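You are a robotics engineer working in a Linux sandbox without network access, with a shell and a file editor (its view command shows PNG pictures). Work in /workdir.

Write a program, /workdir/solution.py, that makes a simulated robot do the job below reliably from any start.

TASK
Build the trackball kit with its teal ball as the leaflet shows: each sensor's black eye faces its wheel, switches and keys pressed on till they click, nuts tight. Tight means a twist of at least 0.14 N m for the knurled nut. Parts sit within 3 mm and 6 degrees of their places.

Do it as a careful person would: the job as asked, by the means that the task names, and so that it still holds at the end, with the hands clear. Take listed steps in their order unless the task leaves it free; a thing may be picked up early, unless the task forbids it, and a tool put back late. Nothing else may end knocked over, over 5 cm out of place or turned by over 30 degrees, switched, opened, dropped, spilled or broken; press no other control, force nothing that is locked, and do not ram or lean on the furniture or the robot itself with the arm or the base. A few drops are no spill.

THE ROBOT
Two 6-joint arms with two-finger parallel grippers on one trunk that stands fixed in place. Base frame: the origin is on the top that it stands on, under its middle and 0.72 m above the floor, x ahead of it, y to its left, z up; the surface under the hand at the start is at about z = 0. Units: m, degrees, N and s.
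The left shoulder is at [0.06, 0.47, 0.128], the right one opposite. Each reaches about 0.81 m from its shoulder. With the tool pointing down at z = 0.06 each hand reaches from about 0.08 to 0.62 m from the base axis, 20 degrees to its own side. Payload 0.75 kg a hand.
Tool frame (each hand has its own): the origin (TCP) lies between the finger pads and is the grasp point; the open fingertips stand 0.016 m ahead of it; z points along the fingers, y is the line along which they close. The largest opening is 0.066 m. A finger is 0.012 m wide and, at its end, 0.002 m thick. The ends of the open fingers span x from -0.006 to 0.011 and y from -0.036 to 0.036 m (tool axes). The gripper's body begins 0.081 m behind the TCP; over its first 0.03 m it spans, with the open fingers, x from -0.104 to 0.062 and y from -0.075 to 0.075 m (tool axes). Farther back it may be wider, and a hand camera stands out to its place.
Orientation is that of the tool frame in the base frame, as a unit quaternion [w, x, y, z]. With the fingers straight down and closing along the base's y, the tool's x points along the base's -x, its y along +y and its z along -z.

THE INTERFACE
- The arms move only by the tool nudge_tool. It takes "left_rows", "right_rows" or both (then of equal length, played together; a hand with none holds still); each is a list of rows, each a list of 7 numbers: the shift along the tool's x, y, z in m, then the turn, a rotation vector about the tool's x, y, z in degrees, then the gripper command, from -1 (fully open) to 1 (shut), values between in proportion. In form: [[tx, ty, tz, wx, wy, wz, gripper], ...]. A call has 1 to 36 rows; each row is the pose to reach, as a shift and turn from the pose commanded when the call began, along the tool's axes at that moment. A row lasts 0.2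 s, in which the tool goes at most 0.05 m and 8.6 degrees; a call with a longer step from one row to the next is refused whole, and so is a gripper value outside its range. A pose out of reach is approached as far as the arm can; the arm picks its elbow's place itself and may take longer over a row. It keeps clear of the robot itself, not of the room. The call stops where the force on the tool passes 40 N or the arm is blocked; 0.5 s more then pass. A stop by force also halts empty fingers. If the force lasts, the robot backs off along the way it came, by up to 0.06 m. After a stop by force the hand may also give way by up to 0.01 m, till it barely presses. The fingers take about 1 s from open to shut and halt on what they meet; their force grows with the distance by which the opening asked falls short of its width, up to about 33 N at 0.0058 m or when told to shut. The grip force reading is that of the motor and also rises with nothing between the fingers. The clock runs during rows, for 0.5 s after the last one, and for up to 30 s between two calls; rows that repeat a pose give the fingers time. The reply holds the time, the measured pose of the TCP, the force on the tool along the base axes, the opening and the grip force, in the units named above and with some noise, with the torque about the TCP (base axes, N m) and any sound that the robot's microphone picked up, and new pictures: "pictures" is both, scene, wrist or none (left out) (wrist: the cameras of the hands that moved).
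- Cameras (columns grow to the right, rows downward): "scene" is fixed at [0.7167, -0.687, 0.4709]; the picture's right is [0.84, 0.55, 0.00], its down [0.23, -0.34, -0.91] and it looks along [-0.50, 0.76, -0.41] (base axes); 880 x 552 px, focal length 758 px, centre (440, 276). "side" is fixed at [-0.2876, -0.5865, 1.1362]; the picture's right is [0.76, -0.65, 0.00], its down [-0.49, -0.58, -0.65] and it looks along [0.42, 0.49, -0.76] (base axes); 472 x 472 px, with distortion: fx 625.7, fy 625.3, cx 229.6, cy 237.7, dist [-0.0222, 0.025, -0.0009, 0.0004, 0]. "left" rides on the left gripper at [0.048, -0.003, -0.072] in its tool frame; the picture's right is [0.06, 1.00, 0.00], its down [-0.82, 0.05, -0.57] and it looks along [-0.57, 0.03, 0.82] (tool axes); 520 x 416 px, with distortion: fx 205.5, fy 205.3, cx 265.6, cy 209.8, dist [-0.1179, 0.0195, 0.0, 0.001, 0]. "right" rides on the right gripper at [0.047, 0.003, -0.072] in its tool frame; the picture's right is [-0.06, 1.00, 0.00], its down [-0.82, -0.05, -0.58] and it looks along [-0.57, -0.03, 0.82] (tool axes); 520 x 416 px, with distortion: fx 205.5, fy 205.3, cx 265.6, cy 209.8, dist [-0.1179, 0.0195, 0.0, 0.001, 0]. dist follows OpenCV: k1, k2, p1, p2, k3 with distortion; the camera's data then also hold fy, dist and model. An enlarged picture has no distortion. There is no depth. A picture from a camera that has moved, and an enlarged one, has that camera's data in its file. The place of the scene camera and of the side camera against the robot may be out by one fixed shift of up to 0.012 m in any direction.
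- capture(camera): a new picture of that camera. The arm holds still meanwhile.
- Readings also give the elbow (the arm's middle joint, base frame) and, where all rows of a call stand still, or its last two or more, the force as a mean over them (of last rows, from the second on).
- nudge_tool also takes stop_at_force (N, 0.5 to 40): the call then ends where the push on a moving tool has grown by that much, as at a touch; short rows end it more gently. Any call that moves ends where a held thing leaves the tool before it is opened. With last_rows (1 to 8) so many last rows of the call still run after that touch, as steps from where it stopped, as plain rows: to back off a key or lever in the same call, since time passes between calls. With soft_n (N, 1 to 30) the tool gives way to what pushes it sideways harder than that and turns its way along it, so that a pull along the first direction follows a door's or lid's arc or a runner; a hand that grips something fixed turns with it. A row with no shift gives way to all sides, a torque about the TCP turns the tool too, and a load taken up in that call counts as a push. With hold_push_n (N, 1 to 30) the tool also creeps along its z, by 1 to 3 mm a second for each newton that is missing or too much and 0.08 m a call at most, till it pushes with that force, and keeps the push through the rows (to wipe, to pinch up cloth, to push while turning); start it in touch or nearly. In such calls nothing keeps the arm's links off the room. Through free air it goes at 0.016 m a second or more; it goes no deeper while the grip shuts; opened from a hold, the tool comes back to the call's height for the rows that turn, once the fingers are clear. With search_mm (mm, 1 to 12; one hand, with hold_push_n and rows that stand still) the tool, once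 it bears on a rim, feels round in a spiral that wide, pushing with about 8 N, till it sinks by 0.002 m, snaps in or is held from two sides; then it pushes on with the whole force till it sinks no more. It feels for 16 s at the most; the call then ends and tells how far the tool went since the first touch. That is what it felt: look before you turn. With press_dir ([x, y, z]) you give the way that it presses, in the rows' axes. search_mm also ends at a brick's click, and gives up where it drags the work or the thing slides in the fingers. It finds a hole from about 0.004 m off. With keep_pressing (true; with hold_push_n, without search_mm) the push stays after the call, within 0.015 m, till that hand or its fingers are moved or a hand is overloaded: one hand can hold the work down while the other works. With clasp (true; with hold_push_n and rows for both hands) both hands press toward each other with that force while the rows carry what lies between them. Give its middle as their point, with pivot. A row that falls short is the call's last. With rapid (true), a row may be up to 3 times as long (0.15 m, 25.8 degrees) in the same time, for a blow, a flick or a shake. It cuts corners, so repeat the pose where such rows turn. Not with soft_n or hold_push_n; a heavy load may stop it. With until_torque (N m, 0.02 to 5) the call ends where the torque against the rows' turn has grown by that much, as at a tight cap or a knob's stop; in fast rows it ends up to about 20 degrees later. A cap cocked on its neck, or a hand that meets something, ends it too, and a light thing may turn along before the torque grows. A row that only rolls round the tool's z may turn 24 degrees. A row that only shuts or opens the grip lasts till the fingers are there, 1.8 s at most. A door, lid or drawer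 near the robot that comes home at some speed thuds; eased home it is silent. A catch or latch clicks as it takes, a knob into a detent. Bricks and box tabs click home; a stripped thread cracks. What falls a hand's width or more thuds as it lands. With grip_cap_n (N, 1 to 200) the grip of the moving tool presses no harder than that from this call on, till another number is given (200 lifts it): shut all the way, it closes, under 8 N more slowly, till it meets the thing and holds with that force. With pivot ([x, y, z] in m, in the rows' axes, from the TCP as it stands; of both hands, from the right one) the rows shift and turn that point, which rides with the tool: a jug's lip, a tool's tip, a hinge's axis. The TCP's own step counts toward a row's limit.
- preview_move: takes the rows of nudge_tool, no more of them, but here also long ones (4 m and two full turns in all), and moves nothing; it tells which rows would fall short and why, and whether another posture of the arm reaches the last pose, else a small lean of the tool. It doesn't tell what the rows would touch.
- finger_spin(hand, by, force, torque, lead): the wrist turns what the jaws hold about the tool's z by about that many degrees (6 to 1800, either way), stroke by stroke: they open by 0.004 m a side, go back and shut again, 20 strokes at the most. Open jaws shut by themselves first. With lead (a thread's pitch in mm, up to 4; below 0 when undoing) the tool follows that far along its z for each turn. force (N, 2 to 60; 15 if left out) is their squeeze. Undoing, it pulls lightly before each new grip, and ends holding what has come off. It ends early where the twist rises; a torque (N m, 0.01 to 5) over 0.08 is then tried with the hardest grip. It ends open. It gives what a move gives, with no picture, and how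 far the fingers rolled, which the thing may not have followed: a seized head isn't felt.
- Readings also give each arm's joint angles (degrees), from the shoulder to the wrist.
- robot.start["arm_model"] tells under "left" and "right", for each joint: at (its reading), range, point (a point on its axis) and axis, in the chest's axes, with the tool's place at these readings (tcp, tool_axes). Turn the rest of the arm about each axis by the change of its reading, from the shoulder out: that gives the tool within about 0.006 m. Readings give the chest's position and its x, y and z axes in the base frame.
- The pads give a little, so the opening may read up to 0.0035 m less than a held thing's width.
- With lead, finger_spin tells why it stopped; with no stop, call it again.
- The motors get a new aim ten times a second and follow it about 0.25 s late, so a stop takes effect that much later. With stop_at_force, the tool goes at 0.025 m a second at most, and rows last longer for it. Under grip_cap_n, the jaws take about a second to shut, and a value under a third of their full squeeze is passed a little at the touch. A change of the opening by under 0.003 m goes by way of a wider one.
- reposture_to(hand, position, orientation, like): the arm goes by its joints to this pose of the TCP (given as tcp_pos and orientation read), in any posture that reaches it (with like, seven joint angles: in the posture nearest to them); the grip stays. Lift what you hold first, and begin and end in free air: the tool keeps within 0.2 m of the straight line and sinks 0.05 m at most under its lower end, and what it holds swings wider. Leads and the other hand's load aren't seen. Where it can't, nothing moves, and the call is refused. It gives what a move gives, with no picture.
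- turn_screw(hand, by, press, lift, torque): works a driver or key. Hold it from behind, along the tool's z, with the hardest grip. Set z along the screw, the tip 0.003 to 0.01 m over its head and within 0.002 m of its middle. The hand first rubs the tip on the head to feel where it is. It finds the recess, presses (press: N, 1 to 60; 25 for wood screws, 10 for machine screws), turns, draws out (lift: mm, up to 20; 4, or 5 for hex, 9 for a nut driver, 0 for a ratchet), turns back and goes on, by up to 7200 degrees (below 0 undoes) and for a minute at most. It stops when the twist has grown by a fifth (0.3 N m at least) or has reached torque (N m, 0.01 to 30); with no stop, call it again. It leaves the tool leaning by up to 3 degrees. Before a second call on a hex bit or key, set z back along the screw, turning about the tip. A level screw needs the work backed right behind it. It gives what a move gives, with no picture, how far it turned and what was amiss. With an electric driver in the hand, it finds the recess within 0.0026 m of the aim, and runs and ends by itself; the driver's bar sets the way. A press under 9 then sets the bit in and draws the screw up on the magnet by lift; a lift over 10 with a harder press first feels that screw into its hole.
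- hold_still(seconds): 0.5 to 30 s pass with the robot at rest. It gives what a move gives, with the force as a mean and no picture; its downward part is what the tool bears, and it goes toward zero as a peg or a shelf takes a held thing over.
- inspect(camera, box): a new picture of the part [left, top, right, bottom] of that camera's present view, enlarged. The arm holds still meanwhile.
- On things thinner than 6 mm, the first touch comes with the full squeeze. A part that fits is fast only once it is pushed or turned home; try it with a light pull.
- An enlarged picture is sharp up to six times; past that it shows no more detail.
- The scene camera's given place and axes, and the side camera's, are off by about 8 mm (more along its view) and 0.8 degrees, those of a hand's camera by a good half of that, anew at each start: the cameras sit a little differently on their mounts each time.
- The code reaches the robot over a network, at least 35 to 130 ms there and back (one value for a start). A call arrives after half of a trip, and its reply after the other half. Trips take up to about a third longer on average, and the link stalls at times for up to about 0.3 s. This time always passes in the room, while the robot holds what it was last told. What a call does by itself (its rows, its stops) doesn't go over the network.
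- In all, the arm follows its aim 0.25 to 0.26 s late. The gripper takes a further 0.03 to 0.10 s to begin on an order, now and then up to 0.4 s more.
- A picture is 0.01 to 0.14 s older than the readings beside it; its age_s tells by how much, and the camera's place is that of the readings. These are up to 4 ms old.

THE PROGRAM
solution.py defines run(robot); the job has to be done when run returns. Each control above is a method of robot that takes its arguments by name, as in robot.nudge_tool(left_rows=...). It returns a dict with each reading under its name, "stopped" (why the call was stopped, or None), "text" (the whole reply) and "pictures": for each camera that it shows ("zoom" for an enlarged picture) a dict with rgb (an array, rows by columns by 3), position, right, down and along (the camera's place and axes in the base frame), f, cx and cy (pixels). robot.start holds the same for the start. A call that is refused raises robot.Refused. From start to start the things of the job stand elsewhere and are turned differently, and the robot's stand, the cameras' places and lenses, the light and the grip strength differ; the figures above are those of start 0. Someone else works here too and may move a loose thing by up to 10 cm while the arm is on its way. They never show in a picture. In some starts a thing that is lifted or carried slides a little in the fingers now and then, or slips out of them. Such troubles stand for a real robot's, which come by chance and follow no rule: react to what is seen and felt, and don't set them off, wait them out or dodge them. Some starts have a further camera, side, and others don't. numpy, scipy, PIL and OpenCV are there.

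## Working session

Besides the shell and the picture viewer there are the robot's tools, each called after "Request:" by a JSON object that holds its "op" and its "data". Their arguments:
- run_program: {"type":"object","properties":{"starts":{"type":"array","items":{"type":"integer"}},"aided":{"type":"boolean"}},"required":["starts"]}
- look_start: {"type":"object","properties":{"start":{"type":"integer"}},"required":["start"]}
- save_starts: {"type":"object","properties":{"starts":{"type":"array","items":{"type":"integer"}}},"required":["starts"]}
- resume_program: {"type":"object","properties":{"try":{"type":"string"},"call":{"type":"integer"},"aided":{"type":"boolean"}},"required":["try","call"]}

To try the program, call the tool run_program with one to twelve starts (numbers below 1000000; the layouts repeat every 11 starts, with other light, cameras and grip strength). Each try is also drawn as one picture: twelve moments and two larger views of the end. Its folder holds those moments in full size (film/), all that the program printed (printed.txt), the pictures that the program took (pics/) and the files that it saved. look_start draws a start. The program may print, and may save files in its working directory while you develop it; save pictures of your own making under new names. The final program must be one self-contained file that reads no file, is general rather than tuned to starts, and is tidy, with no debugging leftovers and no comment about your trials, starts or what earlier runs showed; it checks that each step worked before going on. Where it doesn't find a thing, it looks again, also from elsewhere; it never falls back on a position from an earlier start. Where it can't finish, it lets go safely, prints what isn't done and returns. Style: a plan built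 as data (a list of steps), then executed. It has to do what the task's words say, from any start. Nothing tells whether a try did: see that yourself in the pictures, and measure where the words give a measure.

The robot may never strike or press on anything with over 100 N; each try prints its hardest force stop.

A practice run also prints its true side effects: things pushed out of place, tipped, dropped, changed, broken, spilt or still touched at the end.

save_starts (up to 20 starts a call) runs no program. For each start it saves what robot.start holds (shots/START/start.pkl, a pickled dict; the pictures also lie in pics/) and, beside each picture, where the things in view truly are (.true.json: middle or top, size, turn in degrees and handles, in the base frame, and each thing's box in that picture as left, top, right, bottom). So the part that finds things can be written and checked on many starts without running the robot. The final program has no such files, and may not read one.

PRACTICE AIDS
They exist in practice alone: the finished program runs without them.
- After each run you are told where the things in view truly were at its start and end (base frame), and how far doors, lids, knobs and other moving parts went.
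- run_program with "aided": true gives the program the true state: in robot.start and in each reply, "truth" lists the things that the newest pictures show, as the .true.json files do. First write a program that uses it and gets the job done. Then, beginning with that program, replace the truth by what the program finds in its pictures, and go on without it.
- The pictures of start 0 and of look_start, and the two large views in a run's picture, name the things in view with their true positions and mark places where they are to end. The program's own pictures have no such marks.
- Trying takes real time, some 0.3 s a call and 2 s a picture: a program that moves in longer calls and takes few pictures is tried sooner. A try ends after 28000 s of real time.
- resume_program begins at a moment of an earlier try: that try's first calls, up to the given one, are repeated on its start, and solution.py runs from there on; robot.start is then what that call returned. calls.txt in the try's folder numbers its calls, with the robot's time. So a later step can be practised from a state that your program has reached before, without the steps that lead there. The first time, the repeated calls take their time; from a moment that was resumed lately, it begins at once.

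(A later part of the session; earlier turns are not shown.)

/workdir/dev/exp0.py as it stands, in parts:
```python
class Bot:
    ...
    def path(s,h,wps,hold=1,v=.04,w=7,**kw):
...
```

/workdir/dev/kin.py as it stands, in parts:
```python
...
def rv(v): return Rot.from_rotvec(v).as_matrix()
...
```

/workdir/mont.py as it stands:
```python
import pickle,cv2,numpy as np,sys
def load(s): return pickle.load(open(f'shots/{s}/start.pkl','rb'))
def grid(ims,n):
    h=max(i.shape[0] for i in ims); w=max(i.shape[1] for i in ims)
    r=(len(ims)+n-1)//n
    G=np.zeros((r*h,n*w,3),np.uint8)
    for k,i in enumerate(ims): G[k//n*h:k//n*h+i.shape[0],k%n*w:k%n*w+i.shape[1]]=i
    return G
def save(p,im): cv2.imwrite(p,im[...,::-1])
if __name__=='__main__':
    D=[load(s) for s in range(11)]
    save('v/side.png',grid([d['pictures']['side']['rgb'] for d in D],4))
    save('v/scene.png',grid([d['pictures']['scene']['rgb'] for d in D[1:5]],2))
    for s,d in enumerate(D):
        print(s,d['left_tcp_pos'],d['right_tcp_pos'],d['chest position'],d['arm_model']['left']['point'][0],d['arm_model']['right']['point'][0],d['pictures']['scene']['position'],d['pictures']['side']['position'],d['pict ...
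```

Request:
{"op": "run_program", "data": {"starts": [0,2,8], "aided": true}}

```text
start 0: the program ran to its end; ended at 104 s after 77 calls; force stops 0; side effects: none; picture: runs/010_start0/film.png
truly, at the start (base frame, m): trackball base middle [0.285, 0.037, 0.036], turned -89.0 degrees; slotted roller middle [0.225, 0.332, 0.032], turned -93.0 degrees; slotted roller middle [0.265, 0.33, 0.032], turned -93.0 degrees; idler roller middle [0.305, 0.336, 0.032], turned -93.0 degrees; wheel sensor middle [0.267, -0.078, 0.015], turned -75.0 degrees; wheel sensor middle [0.157, 0.335, 0.015], turned 139.0 degrees; top plate middle [0.398, 0.288, 0.008], turned -90.0 degrees; thumb wheel ring middle [0.489, 0.485, 0.005], turned 52.0 degrees; resin ball middle [0.352, -0.102, 0.026], turned -174.0 degrees; switch board middle [0.353, -0.278, 0.007], turned -15.0 degrees; wrist rest middle [0.075, -0.152, 0.012], turned 176.0 degrees; knurled nut middle [0.147, 0.266, 0.008], turned -159.0 degrees; knurled nut middle [0.481, 0.348, 0.008], turned -83.0 degrees; key switch middle [0.244, -0.217, 0.011], turned -164.0 degrees; key switch middle [0.288, 0.147, 0.011], turned 128.0 degrees; key cap middle [0.344, 0.186, 0.008], turned -106.0 degrees
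truly, at the end (base frame, m): trackball base middle [0.285, 0.037, 0.036], turned -89.0 degrees; slotted roller middle [0.225, 0.332, 0.032], turned -93.0 degrees; slotted roller middle [0.265, 0.33, 0.032], turned -93.0 degrees; idler roller middle [0.305, 0.336, 0.032], turned -93.0 degrees; wheel sensor middle [0.267, -0.078, 0.015], turned -75.0 degrees; wheel sensor middle [0.157, 0.335, 0.015], turned 139.0 degrees; top plate middle [0.398, 0.288, 0.008], turned -90.0 degrees; thumb wheel ring middle [0.489, 0.485, 0.005], turned 52.0 degrees; resin ball middle [0.352, -0.102, 0.026], turned -174.0 degrees; switch board middle [0.353, -0.278, 0.007], turned -15.0 degrees; wrist rest middle [0.075, -0.152, 0.012], turned 176.0 degrees; knurled nut middle [0.147, 0.266, 0.008], turned -159.0 degrees; knurled nut middle [0.481, 0.348, 0.008], turned -83.0 degrees; key switch middle [0.244, -0.217, 0.011], turned -164.0 degrees; key switch middle [0.288, 0.147, 0.011], turned 128.0 degrees; key cap middle [0.344, 0.186, 0.008], turned -106.0 degrees

start 2: the program ran to its end; ended at 189 s after 137 calls; force stops 0; side effects: none; picture: runs/010_start2/film.png
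truly, at the start (base frame, m): trackball base middle [0.295, -0.009, 0.036], turned -93.0 degrees; slotted roller middle [0.237, 0.235, 0.032], turned -83.0 degrees; slotted roller middle [0.276, 0.24, 0.032], turned -83.0 degrees; idler roller middle [0.315, 0.255, 0.032], turned -83.0 degrees; wheel sensor middle [0.32, 0.342, 0.015], turned 125.0 degrees; wheel sensor middle [0.182, 0.286, 0.015], turned 93.0 degrees; top plate middle [0.417, 0.164, 0.008], turned -86.0 degrees; thumb wheel ring middle [0.417, 0.353, 0.005], turned 33.0 degrees; resin ball middle [0.268, -0.189, 0.026], turned -94.0 degrees; switch board middle [0.126, -0.032, 0.007], turned -60.0 degrees; wrist rest middle [0.348, -0.181, 0.012], turned -83.0 degrees; knurled nut middle [0.124, 0.14, 0.008], turned 26.0 degrees; knurled nut middle [0.113, 0.085, 0.008], turned -105.0 degrees; key switch middle [0.241, -0.123, 0.011], turned 108.0 degrees; key switch middle [0.316, -0.295, 0.011], turned 102.0 degrees; key cap middle [0.493, -0.267, 0.008], turned 46.0 degrees
truly, at the end (base frame, m): trackball base middle [0.295, -0.009, 0.036], turned -93.0 degrees; slotted roller middle [0.237, 0.235, 0.032], turned -83.0 degrees; slotted roller middle [0.276, 0.24, 0.032], turned -83.0 degrees; idler roller middle [0.315, 0.255, 0.032], turned -83.0 degrees; wheel sensor middle [0.32, 0.342, 0.015], turned 125.0 degrees; wheel sensor middle [0.182, 0.286, 0.015], turned 93.0 degrees; top plate middle [0.417, 0.164, 0.008], turned -86.0 degrees; thumb wheel ring middle [0.417, 0.353, 0.005], turned 33.0 degrees; resin ball middle [0.268, -0.189, 0.026], turned -94.0 degrees; switch board middle [0.126, -0.032, 0.007], turned -60.0 degrees; wrist rest middle [0.348, -0.181, 0.012], turned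 -83.0 degrees; knurled nut middle [0.124, 0.14, 0.008], turned 26.0 degrees; knurled nut middle [0.113, 0.085, 0.008], turned -105.0 degrees; key switch middle [0.241, -0.123, 0.011], turned 108.0 degrees; key switch middle [0.316, -0.295, 0.011], turned 102.0 degrees; key cap middle [0.493, -0.267, 0.008], turned 46.0 degrees

start 8: the program ran to its end; ended at 152 s after 117 calls; force stops 0; side effects: none; picture: runs/010_start8/film.png
truly, at the start (base frame, m): trackball base middle [0.305, -0.02, 0.036], turned -87.0 degrees; slotted roller middle [0.209, 0.185, 0.032], turned -76.0 degrees; slotted roller middle [0.248, 0.194, 0.032], turned -76.0 degrees; idler roller middle [0.285, 0.213, 0.032], turned -76.0 degrees; wheel sensor middle [0.436, 0.062, 0.015], turned 124.0 degrees; wheel sensor middle [0.393, 0.323, 0.015], turned -138.0 degrees; top plate middle [0.447, 0.214, 0.008], turned -107.0 degrees; thumb wheel ring middle [0.367, 0.394, 0.005], turned 23.0 degrees; resin ball middle [0.428, -0.17, 0.033], turned -85.0 degrees; switch board middle [0.147, -0.085, 0.007], turned 78.0 degrees; wrist rest middle [0.135, -0.218, 0.012], turned 156.0 degrees; knurled nut middle [0.083, 0.139, 0.008], turned 29.0 degrees; knurled nut middle [0.142, 0.153, 0.008], turned -144.0 degrees; key switch middle [0.406, -0.24, 0.011], turned 127.0 degrees; key switch middle [0.475, -0.052, 0.011], turned -141.0 degrees; key cap middle [0.465, -0.313, 0.008], turned -52.0 degrees
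truly, at the end (base frame, m): trackball base middle [0.305, -0.02, 0.036], turned -87.0 degrees; slotted roller middle [0.209, 0.185, 0.032], turned -76.0 degrees; slotted roller middle [0.248, 0.194, 0.032], turned -76.0 degrees; idler roller middle [0.285, 0.213, 0.032], turned -76.0 degrees; wheel sensor middle [0.436, 0.062, 0.015], turned 124.0 degrees; wheel sensor middle [0.393, 0.323, 0.015], turned -138.0 degrees; top plate middle [0.447, 0.214, 0.008], turned -107.0 degrees; thumb wheel ring middle [0.367, 0.394, 0.005], turned 23.0 degrees; resin ball middle [0.428, -0.17, 0.033], turned -85.0 degrees; switch board middle [0.147, -0.085, 0.007], turned 78.0 degrees; wrist rest middle [0.135, -0.218, 0.012], turned 156.0 degrees; knurled nut middle [0.083, 0.139, 0.008], turned 29.0 degrees; knurled nut middle [0.142, 0.153, 0.008], turned -144.0 degrees; key switch middle [0.406, -0.24, 0.011], turned 127.0 degrees; key switch middle [0.475, -0.052, 0.011], turned -141.0 degrees; key cap middle [0.465, -0.313, 0.008], turned -52.0 degrees
```

```bash
cd /workdir; cat runs/010_start0/fine.txt; df -h . | tail -1
```

```text
a [0.3 1.4 5.1] [61.5, 30.8, 0.0, 68.9, 0.2, 79.6, 61.4] [1.46, 3.71, 3.14]
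a [0.5 1.2 4.7] [61.5, 30.8, 0.0, 69.0, 0.2, 79.6, 61.4] [1.43, 3.29, 3.12]
a [0.8 1.2 4.5] [61.5, 30.8, 0.0, 69.0, 0.2, 79.6, 61.4] [-2.22, -2.48, 1.18]
a [1.  1.2 4.4] [61.5, 30.8, 0.0, 69.0, 0.2, 79.6, 61.3] [-1.86, -2.43, 1.03]
a [1.2 1.2 4.2] [61.5, 30.8, 0.0, 69.0, 0.2, 79.6, 61.3] [-2.21, -2.77, 1.15]
a [1.5 1.2 4.2] [61.5, 30.8, 0.0, 69.0, 0.2, 79.6, 61.3] [-1.84, -2.58, 1.02]
a [1.7 1.3 4. ] [61.5, 30.9, 0.0, 69.0, 0.2, 79.6, 61.3] [-2.11, -2.77, 0.84]
a [2.  1.3 2.6] [61.4, 31.0, 0.0, 68.9, 0.2, 79.7, 61.3] [-4.73, -7.69, -0.77]
a [2.2 1.4 2.5] [61.4, 31.1, 0.0, 68.9, 0.2, 79.7, 61.3] [-4.29, -7.53, -0.35]
a [2.5 1.5 2.5] [61.4, 31.1, 0.0, 68.9, 0.2, 79.7, 61.3] [-4.23, -6.85, -0.64]
a [2.8 1.6 2.5] [61.4, 31.1, 0.0, 68.9, 0.2, 79.7, 61.3] [-3.92, -6.4, 0.01]
a [3. 1. 2.] [61.4, 31.2, 0.0, 68.8, 0.2, 79.8, 61.3] [-5.27, -9.05, -1.17]
a [3.3 1.1 2.1] [61.4, 31.2, 0.0, 68.8, 0.2, 79.8, 61.3] [-5.94, -10.82, -1.59]
a [3.5 1.3 2.2] [61.4, 31.2, 0.0, 68.7, 0.2, 79.8, 61.3] [-5.78, -10.23, -1.94]
a [3.8 1.5 2.3] [61.4, 31.2, 0.0, 68.7, 0.2, 79.8, 61.3] [-5.42, -9.4, -1.58]
a [4.  2.2 1.6] [61.4, 31.4, 0.0, 68.5, 0.2, 79.9, 61.3] [-6.89, -11.78, -1.91]
a [4.2 2.4 1.7] [61.4, 31.4, 0.0, 68.5, 0.2, 79.9, 61.3] [-6.51, -11.15, -2.08]
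a [4.5 2.6 1.8] [61.4, 31.4, 0.0, 68.4, 0.2, 79.9, 61.3] [-6.33, -10.63, -2.01]
a [4.7 2.7 1.9] [61.4, 31.4, 0.0, 68.4, 0.2, 79.9, 61.3] [-6.11, -9.69, -1.51]
a [5.  2.7 2. ] [61.4, 31.5, 0.0, 68.4, 0.3, 79.9, 61.3] [-5.38, -9.19, -1.71]
a [5.3 2.8 2.1] [61.4, 31.5, 0.0, 68.3, 0.3, 79.9, 61.3] [-5.01, -8.58, -1.21]
a [5.5 3.2 1.4] [61.4, 31.7, 0.0, 68.1, 0.3, 80.0, 61.3] [-5.97, -11.1, -1.86]
a [5.8 3.7 1.7] [61.4, 31.8, 0.0, 67.9, 0.3, 80.1, 61.3] [-6.16, -11.12, -1.98]
a [6.  3.8 1.7] [61.4, 31.8, 0.0, 67.9, 0.3, 80.1, 61.3] [-4.96, -8.78, -1.55]
a [6.3 3.8 1.7] [61.4, 31.8, 0.0, 67.8, 0.3, 80.2, 61.3] [-5.42, -9.22, -1.42]
a [6.5 3.9 1.8] [61.4, 31.8, 0.0, 67.8, 0.3, 80.2, 61.3] [-5.09, -8.74, -1.37]
a [6.7 4.  1.9] [61.4, 31.8, 0.0, 67.7, 0.3, 80.2, 61.3] [-5.38, -9.85, -1.66]
a [7.  4.2 1.9] [61.4, 31.9, 0.0, 67.7, 0.3, 80.2, 61.3] [-5.35, -9.08, -1.57]
a [7.2 4.3 2. ] [61.4, 31.9, 0.0, 67.7, 0.3, 80.2, 61.3] [-4.87, -8.73, -1.32]
a [7.5 4.8 1.7] [61.4, 32.1, 0.0, 67.4, 0.3, 80.4, 61.3] [-7.15, -12.03, -2.16]
a [7.8 5.  1.8] [61.4, 32.1, 0.0, 67.3, 0.3, 80.4, 61.3] [-6.62, -11.3, -2.06]
a [8.  5.1 1.9] [61.4, 32.1, 0.0, 67.3, 0.3, 80.5, 61.3] [-6.09, -10.45, -1.92]
z [8.  5.3 2. ] [61.4, 32.1, 0.0, 67.2, 0.3, 80.5, 61.2] [-5.35, -10.13, -1.51]
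z [8.  5.7 2.2] [61.4, 32.1, 0.0, 67.2, 0.3, 80.5, 61.2] [-5.51, -9.27, -1.28]
z [8.  5.9 2.2] [61.4, 32.1, 0.0, 67.2, 0.3, 80.5, 61.2] [-5.08, -8.5, -0.96]
z [8.  6.  2.2] [61.4, 32.2, 0.0, 67.1, 0.3, 80.5, 61.2] [-4.82, -8.47, -0.78]
b [8.3 5.8 1.5] [61.4, 32.4, 0.0, 66.8, 0.1, 80.9, 61.2] [-5.62, -11.36, -1.96]
b [8.5 5.6 1.4] [61.4, 32.5, 0.0, 66.7, 0.1, 81.0, 61.0] [-5.75, -10.97, -1.9]
b [8.8 7.1 1.5] [61.4, 32.5, 0.0, 66.7, 0.0, 80.6, 60.9] [-3.18, -6.05, -0.61]
b [9.  7.4 1.5] [61.4, 32.5, 0.0, 66.7, 0.1, 80.6, 61.2] [-1.61, -3.68, 0.11]
b [9.2 7.4 1.6] [61.4, 32.5, 0.0, 66.6, 0.1, 80.6, 60.8] [-2.13, -4.25, 0.0]
b [9.5 7.1 1.6] [61.4, 32.5, 0.0, 66.6, 0.1, 80.8, 61.0] [-5.09, -9.24, -1.34]
b [9.7 7.2 1.6] [61.4, 32.7, 0.0, 66.4, 0.3, 81.0, 60.9] [-6.53, -12.18, -2.69]
b [10.   7.1  1.7] [61.4, 32.7, 0.0, 66.3, 0.1, 81.0, 61.1] [-3.63, -7.06, -0.95]
b [10.3  8.   1.8] [61.4, 32.8, 0.0, 66.1, 0.3, 81.1, 60.8] [-4.7, -9.17, -1.23]
b [10.5  7.9  1.9] [61.4, 32.8, 0.0, 66.1, 0.2, 81.1, 61.1] [-3.76, -6.35, -0.57]
b [10.8  8.8  1.8] [61.4, 33.0, 0.0, 65.8, 0.1, 81.3, 61.1] [-4.87, -10.23, -1.74]
b [11.   9.   1.8] [61.4, 33.0, 0.0, 65.7, 0.0, 81.2, 60.9] [-2.97, -6.54, -1.11]
b [11.3  9.1  1.8] [61.4, 33.0, 0.0, 65.7, 0.2, 81.1, 61.0] [-3.09, -6.22, -0.96]
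b [11.5  9.3  1.9] [61.4, 33.0, 0.0, 65.7, 0.3, 81.1, 60.6] [-3.15, -5.11, -1.03]
b [11.7  8.2  2.1] [61.4, 33.0, 0.0, 65.6, 0.1, 81.5, 61.1] [-5.39, -10.2, -2.04]
b [12.   9.4  2.1] [61.4, 33.1, 0.0, 65.6, 0.0, 81.2, 61.2] [-4.21, -9.29, -1.3]
b [12.2  9.7  2.1] [61.4, 33.1, 0.0, 65.6, 0.1, 81.2, 61.1] [-2.58, -5.77, 0.43]
b [12.5 10.6  1.8] [61.4, 33.4, 0.0, 65.1, 0.1, 81.4, 61.0] [-1.98, -4.06, 0.2]
b [12.7 10.5  1.8] [61.4, 33.4, 0.0, 65.1, 0.1, 81.5, 61.0] [-2.76, -6.64, -0.79]
b [13.  10.1  1.9] [61.4, 33.4, 0.0, 65.0, 0.1, 81.7, 61.0] [-6.18, -11.57, -2.32]
c [13.3 10.2  1.9] [61.4, 33.4, 0.0, 65.0, 0.1, 81.7, 61.0] [-5.26, -10.85, -2.09]
c [13.5 10.4  2. ] [61.4, 33.5, 0.0, 64.9, 0.1, 81.7, 61.0] [-4.83, -9.35, -1.74]
c [13.8 10.6  2.1] [61.4, 33.5, 0.0, 64.9, 0.1, 81.7, 61.0] [-4.7, -9.32, -1.7]
c [14.  11.   2.1] [61.4, 33.6, 0.0, 64.6, 0.1, 81.9, 61.0] [-6.05, -11.83, -2.24]
c [14.2 11.1  2. ] [61.4, 33.7, 0.0, 64.6, 0.1, 81.9, 61.0] [-6.07, -11.79, -2.55]
c [14.5 11.7  2.1] [61.4, 33.7, 0.0, 64.5, 0.1, 81.7, 61.0] [-4.41, -8.17, -1.02]
c [14.7 11.5  2. ] [61.4, 33.7, 0.0, 64.4, 0.1, 81.9, 61.0] [-6.57, -11.92, -2.07]
c [15.  12.   1.5] [61.4, 33.8, 0.0, 64.4, 0.1, 81.8, 61.0] [-5.82, -10.61, -1.51]
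c [15.2 12.1  2.2] [61.4, 33.9, 0.0, 64.1, 0.1, 82.1, 61.0] [-5.74, -11.46, -2.07]
c [15.5 12.4  2.3] [61.4, 33.9, 0.0, 64.1, 0.1, 82.0, 61.1] [-5.27, -9.74, -1.89]
c [15.8 12.9  2.3] [61.4, 33.9, 0.0, 64.1, 0.1, 81.9, 61.1] [-4.59, -8.63, -0.74]
c [16.  12.8  1.8] [61.4, 34.1, 0.0, 63.9, 0.1, 82.2, 61.1] [-5.91, -11.25, -1.99]
c [16.2 13.2  1.6] [61.4, 34.1, 0.0, 63.9, 0.1, 82.1, 61.1] [-6.19, -12.14, -1.96]
c [16.5 13.6  1.7] [61.4, 34.1, 0.0, 63.8, 0.1, 82.0, 61.1] [-4.01, -7.85, -0.96]
c [16.8 13.7  1.3] [61.4, 34.3, 0.0, 63.6, 0.1, 82.2, 61.1] [-5.94, -11.19, -2.05]
c [17.  14.2  1.3] [61.4, 34.3, 0.0, 63.6, 0.1, 82.1, 61.1] [-5.09, -9.76, -1.23]
c [17.2 13.9  1.8] [61.4, 34.3, 0.0, 63.5, 0.1, 82.3, 61.1] [-5.72, -10.5, -1.75]
c [17.5 14.4  1.8] [61.4, 34.4, 0.0, 63.4, 0.1, 82.3, 61.1] [-5.52, -9.67, -1.47]
c [17.7 14.5  1.4] [61.4, 34.5, 0.0, 63.3, 0.1, 82.4, 61.1] [-6.07, -11.98, -2.25]
c [18.  14.9  1.4] [61.4, 34.5, 0.0, 63.3, 0.1, 82.3, 61.1] [-4.76, -9.0, -1.51]
/dev/vda        252G  1.8G   80G   3% /
```

```bash
cd /workdir; python - <<'E'
from mont import *
L=pickle.load(open('runs/010_start2/log.pkl','rb'))
Z=[l for l in L if l['box']]
print([l['tag'] for l in Z][::5])
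save('v/a.png',grid([Z[i*5+j]['pic']['rgb'] for i in range(3) for j in (0,1,2,3)],4))
save('v/b.png',grid([cv2.resize(Z[i*5+j]['pic']['rgb'],None,fx=.75,fy=.75) for i in range(3,7) for j in (0,1,3,4)],4))
L=pickle.load(open('runs/010_start8/log.pkl','rb'))
Z=[l for l in L if l['box']]
print([l['tag'] for l in Z][::5])
save('v/c.png',grid([Z[i*5+j]['pic']['rgb'] for i in range(1,5) for j in (0,1,2)],3))
E
```

```text
['slotted roller', 'idler roller', 'wheel sensor', 'top plate', 'thumb wheel ring', 'knurled nut', 'fingers']
['resin ball', 'switch board', 'wrist rest', 'key switch', 'key cap', 'fingers']
```

View /workdir/v/a.png

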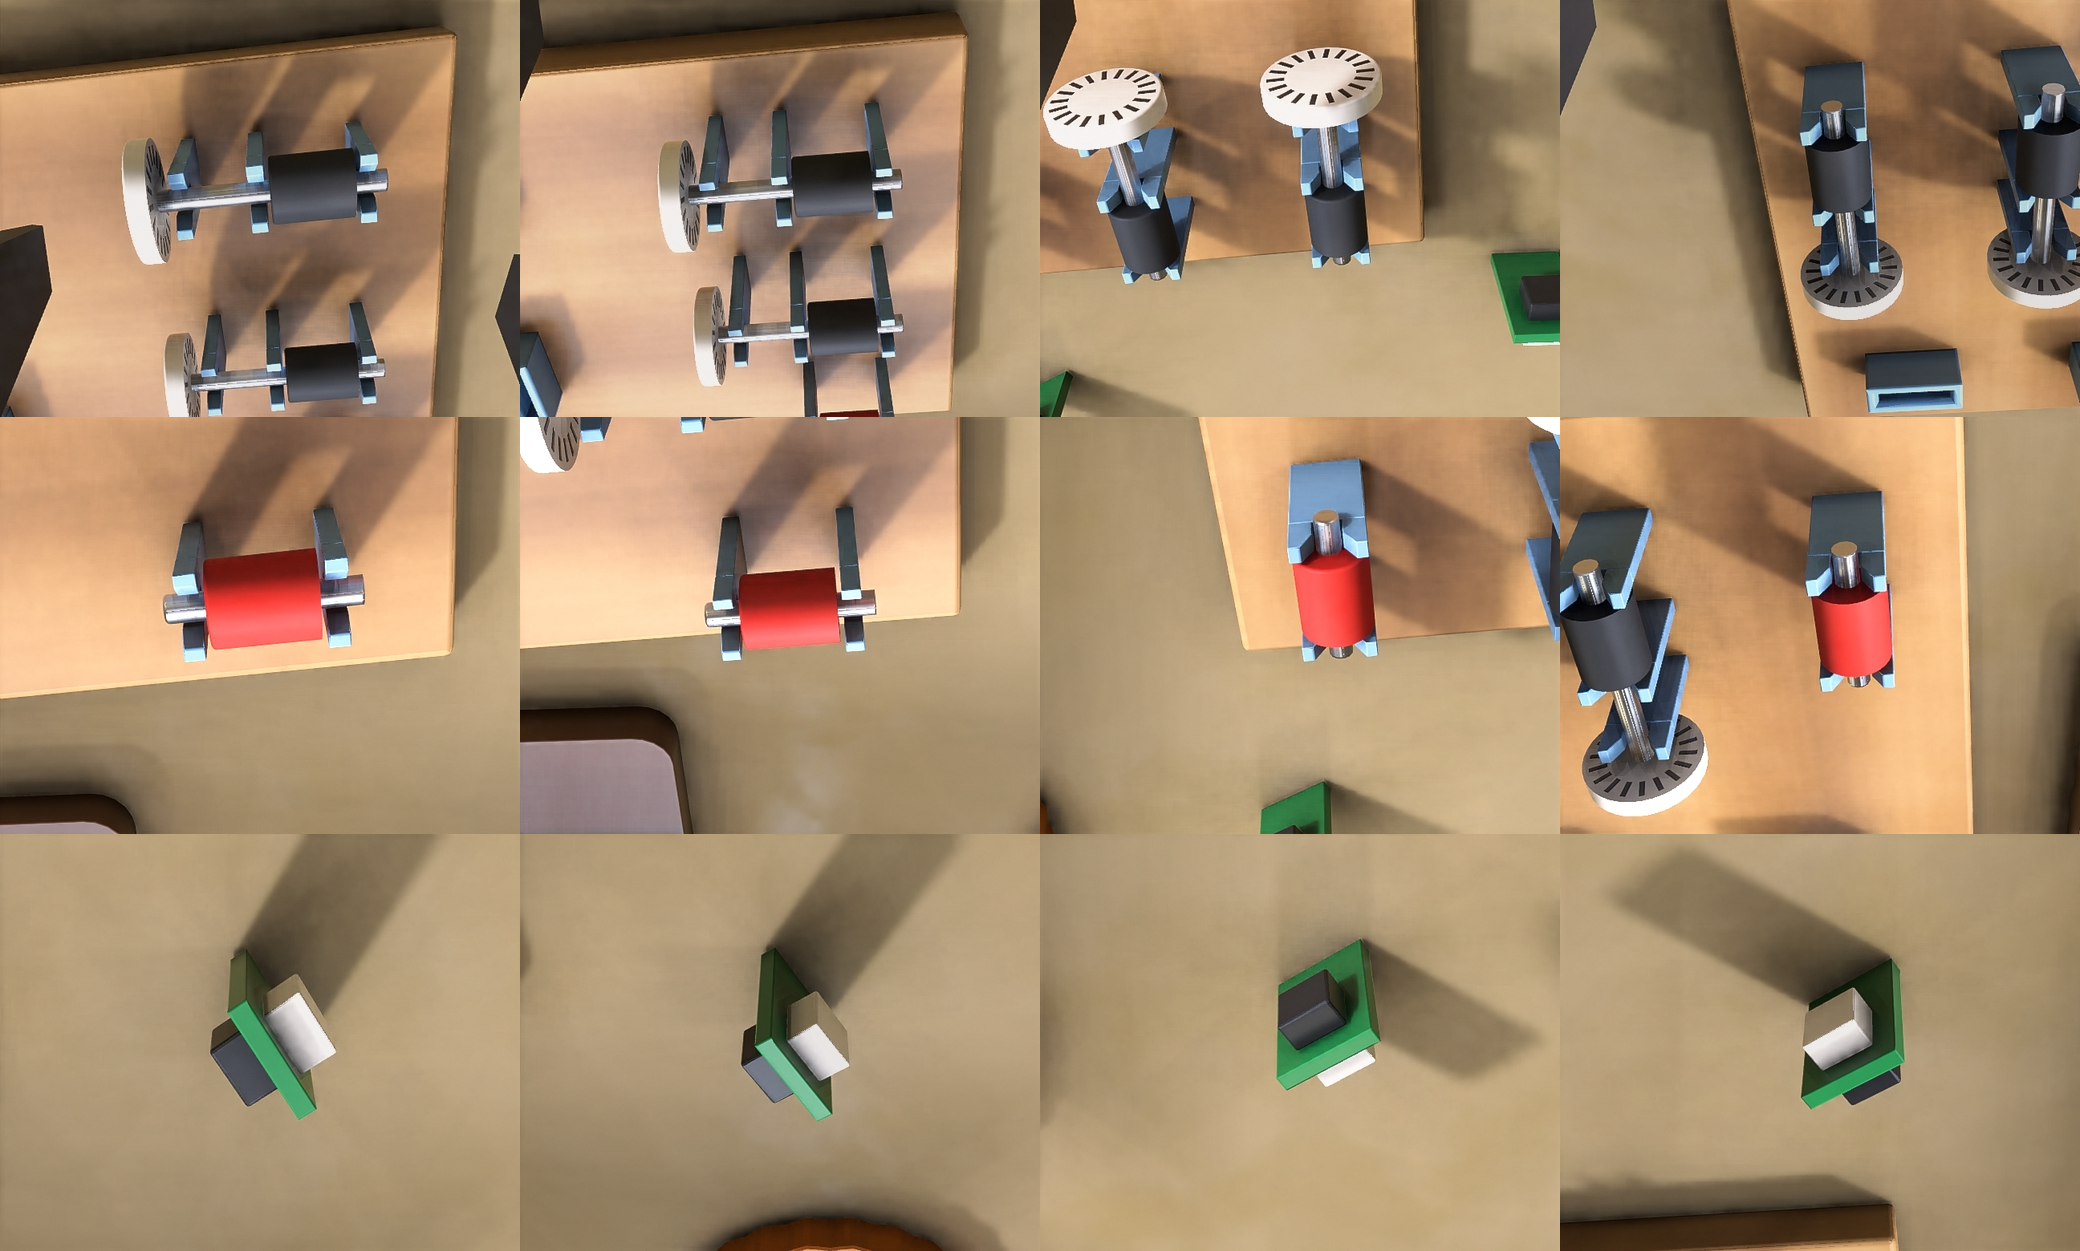

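View /workdir/v/b.png

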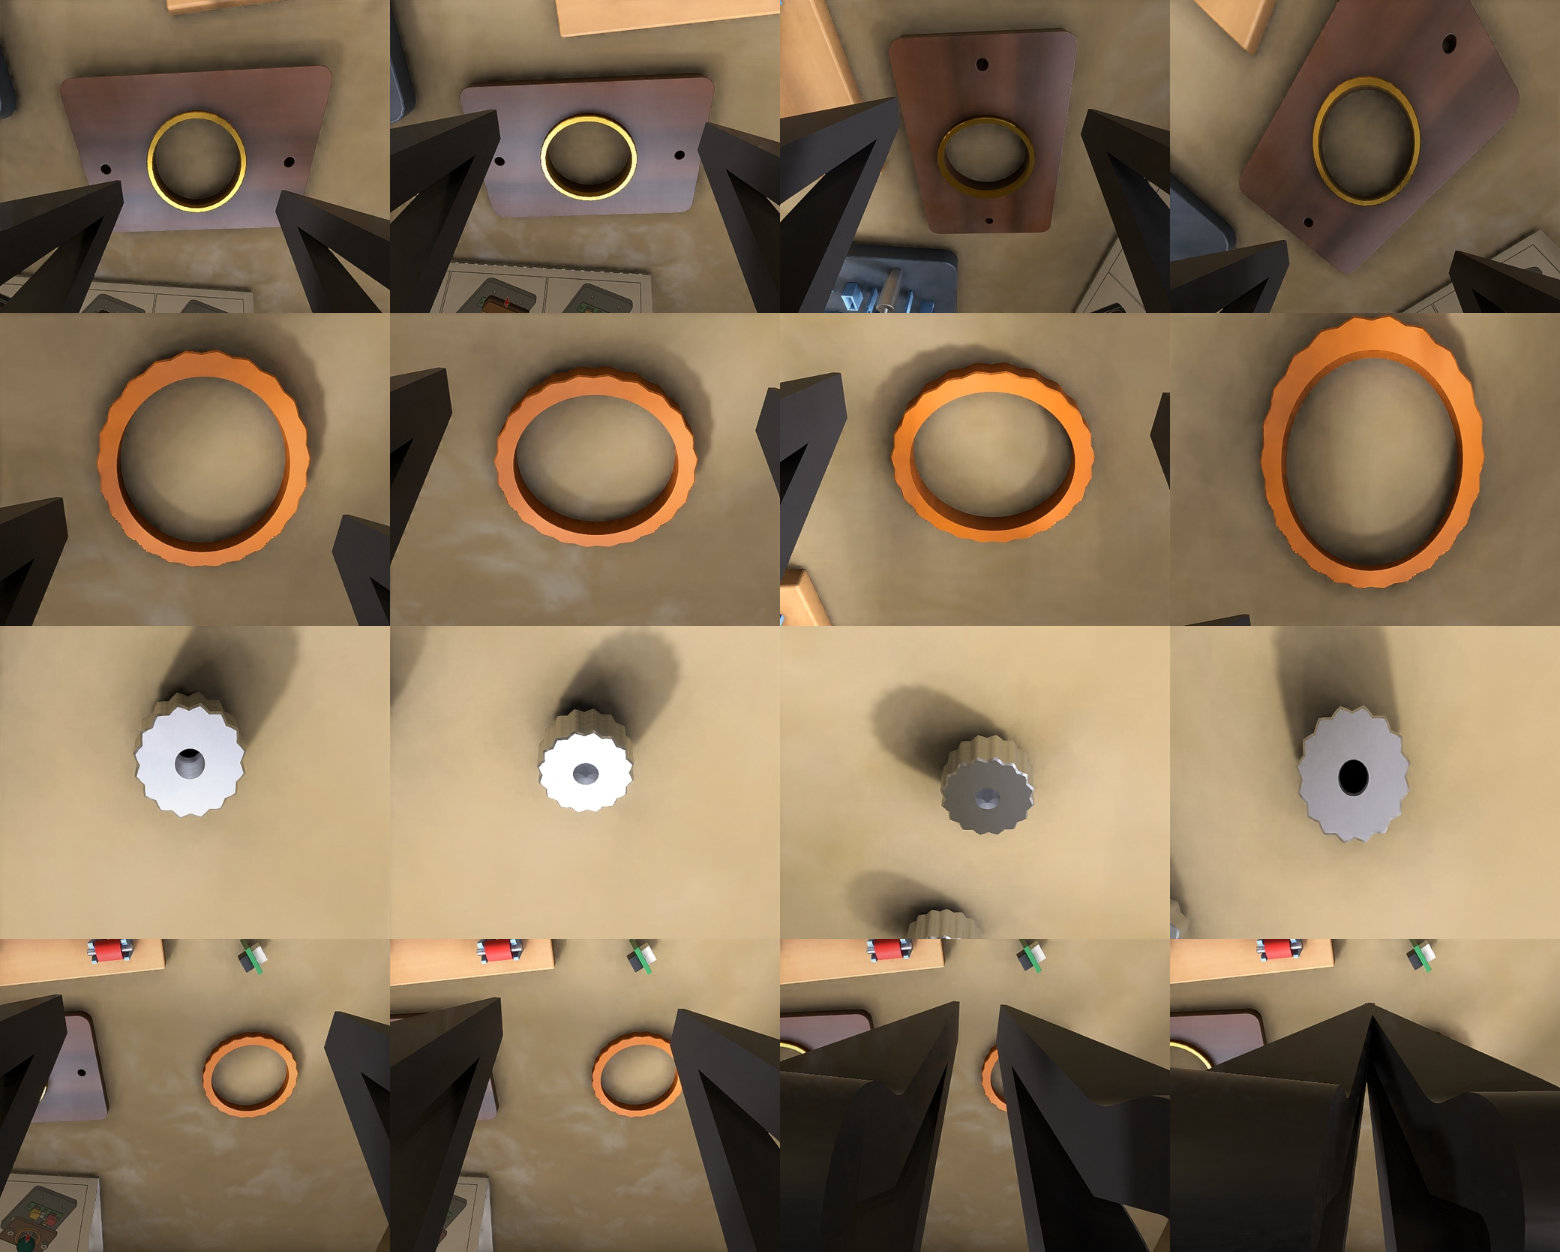

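View /workdir/v/c.png

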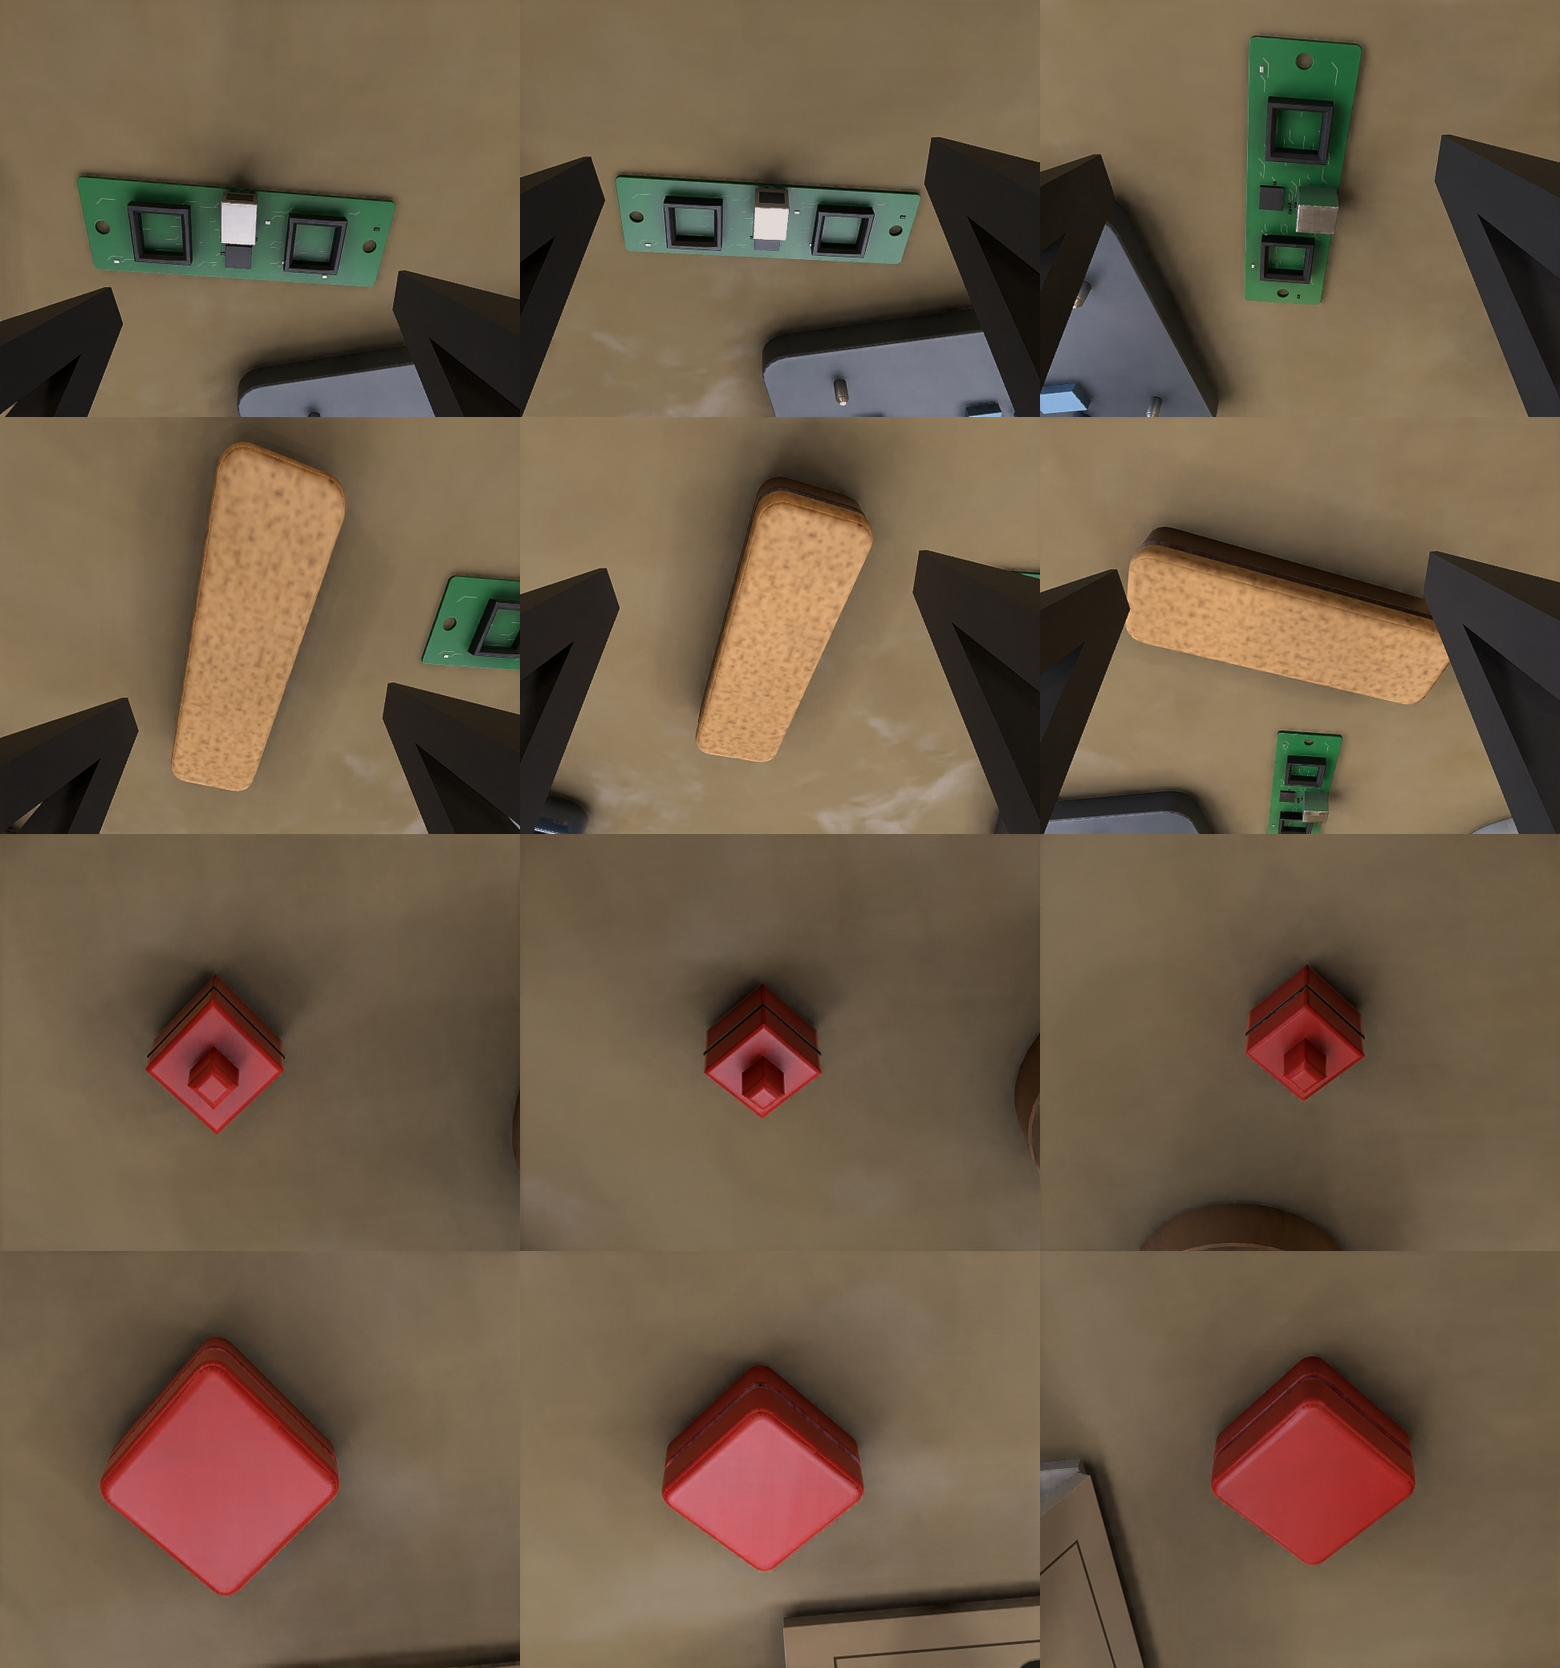

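```bash
cd /workdir; cat > dev/ba0.py <<'E'
import sys; sys.path.insert(0,'dev')
from kin import *
from scipy.optimize import least_squares
np.set_printoptions(suppress=True,linewidth=200,precision=1)
L=pickle.load(open('runs/009_start5/log.pkl','rb'))
idx=(0,1,2,3,10,11,12,13,20,21,22,23)
O=dict(padL_in=[(1776,126),(1798,617),(1892,1040)],padL_on=[(1840,126),(1807,663),(1844,1039)],padL_of=[(1824,247),(1731,688),(1839,979)],padL_if=[(1765,247),(1717,641),(1891,980)],
padR_in=[(1608,124),(1766,468)],padR_if=[(1613,245),(1676,504)],
A_in=[(696,19),(1650,648),(1912,944)],A_on=[(804,20),(1680,723),(1824,943)],A_of=[(797,65),(1653,731),(1821,913)],A_if=[(695,64),(1621,656),(1913,914)],
B_on=[(1294,243),(1321,608),(1370,1065)],B_in=[(1335,242),(1337,639),(1329,1065)],B_if=[(1336,317),(1255,675),(1350,938)],B_of=[(1298,318),(1237,648),(1397,937)],
postR=[(1198,270),(1243,582),(1469,1172)],shR=[(1229,229),(1296,560),(1423,1139)],postL=[(838,757),(710,1148)],shL=[(846,694),(752,1115)],
pegL=[(1896,188),(1783,726),(1795,1023)],pinL=[(1930,643),(1840,1117)],
fB1f=[(1135,981),(1493,313)],fB1n=[(1135,1037),(1494,283)],fB2f=[(1222,980),(1425,313)],fB3f=[(1291,980),(1377,313)],
fA3i=[(728,135),(918,1196)],fA3o=[(766,135),(884,1196)],fA2i=[(721,192),(914,1146)],fA1i=[(713,263),(909,1063)],
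i1a=[(1406,103),(1222,1232)],i1b=[(1434,132),(1197,1206)],i2a=[(1353,160),(1281,1184)],i2b=[(1380,188),(1255,1156)])
obs=[]
for k,(n,ps) in enumerate(O.items()):
    for x,y in ps:
        v=y//417;p=L[idx[v*4+x//520]]['pic']
        obs.append((v,k,(x%520+.5-p['cx'])/p['f'],(y%417+.5-p['cy'])/p['f']))
C=[(L[i]['pic']['position']*1e3,np.array([L[i]['pic'][a] for a in('right','down','along')]).T) for i in (2,12,22)]
def res(x):
    P=x[18:].reshape(-1,3);r=[]
    for v,k,a,b in obs:
        c=(rv(x[v*6+3:v*6+6])@C[v][1]).T@(P[k]-C[v][0]-x[v*6:v*6+3]);r+=[(c[0]/c[2]-a)*600,(c[1]/c[2]-b)*600]
    return np.r_[r,x[:18]/np.tile([3,3,3,.05,.05,.05],3)]
s=least_squares(res,np.r_[np.zeros(18),np.tile([295,-15,20],len(O))])
print(np.sqrt(np.mean(s.fun**2)),s.x[:18].reshape(3,6)*[1,1,1,57,57,57])
P=dict(zip(O,s.x[18:].reshape(-1,3)))
ex=P['postR']-P['postL']+P['shR']-P['shL'];ex/=np.linalg.norm(ex)
ez=np.cross(ex,P['B_of']+P['B_if']-P['A_in']-P['A_on']);ez/=np.linalg.norm(ez);R=np.array([ex,np.cross(ez,ex),ez])
o=(P['postR']+P['postL'])/2-71*ez
for n,p in P.items(): print(n,R@(p-o))
for (x,y) in [(600,345),(1450,333),(900,150),(1180,100),(1300,853),(1950,1145),(1996,550)]:
    v=y//417;p=L[idx[v*4+x//520]]['pic'];d=R@rv(s.x[v*6+3:v*6+6])@C[v][1]@[(x%520+.5-p['cx'])/p['f'],(y%417+.5-p['cy'])/p['f'],1];c=R@(C[v][0]+s.x[v*6:v*6+3]-o)
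    print(c+d*(12-c[2])/d[2])
E
python dev/ba0.py
```

```text
1.3061819769562806 [[-3.6 -2.6  0.9 -1.1  0.8 -0.9]
 [ 2.6  1.1 -0.6 -1.2 -0.4 -1.3]
 [ 1.   1.4 -0.3  1.7 -0.6 -1.4]]
padL_in [-20.2 -84.5  24.5]
padL_on [-35.  -84.5  24.3]
padL_of [-34.9 -61.9  24. ]
padL_if [-19.7 -62.   23.5]
padR_in [ 18.5 -84.3  26.2]
padR_if [ 18.6 -62.1  25.6]
A_in [-11.7 -45.   31.2]
A_on [-35.4 -44.9  32.3]
A_of [-35.3 -36.3  31.8]
A_if [-11.7 -36.4  30.4]
B_on [43.7 10.  30.1]
B_in [34.8 10.4 29.4]
B_if [34.9 33.5 31.3]
B_of [43.5 33.2 32.2]
postR [53.5  0.  70.6]
shR [53.4 -0.6 49. ]
postL [-53.5  -0.   71.4]
shL [-54.4  -0.6  48.2]
pegL [-47.4 -72.3  32.5]
pinL [ -39.9 -116.8   27.9]
fB1f [-8.8 27.3 38.9]
fB1n [-8.8 17.6 40.4]
fB2f [ 9.  27.3 38.9]
fB3f [22.4 27.1 39.2]
fA3i [-19.1 -22.7  41.6]
fA3o [-27.8 -22.7  41.8]
fA2i [-19.   -9.8  41.4]
fA1i [-18.8   8.5  40.5]
i1a [ 12.7 -26.6  41.2]
i1b [  6.2 -20.1  39.8]
i2a [ 25.7 -13.9  40.4]
i2b [19.3 -7.3 40.1]
[10.8 49.7 12. ]
[ 1.5 49.7 12. ]
[-73.1 -13.   12. ]
[ 73.9 -22.5  12. ]
[25.2 48.  12. ]
[  -1.9 -147.1   12. ]
[ -28.  -143.1   12. ]
```

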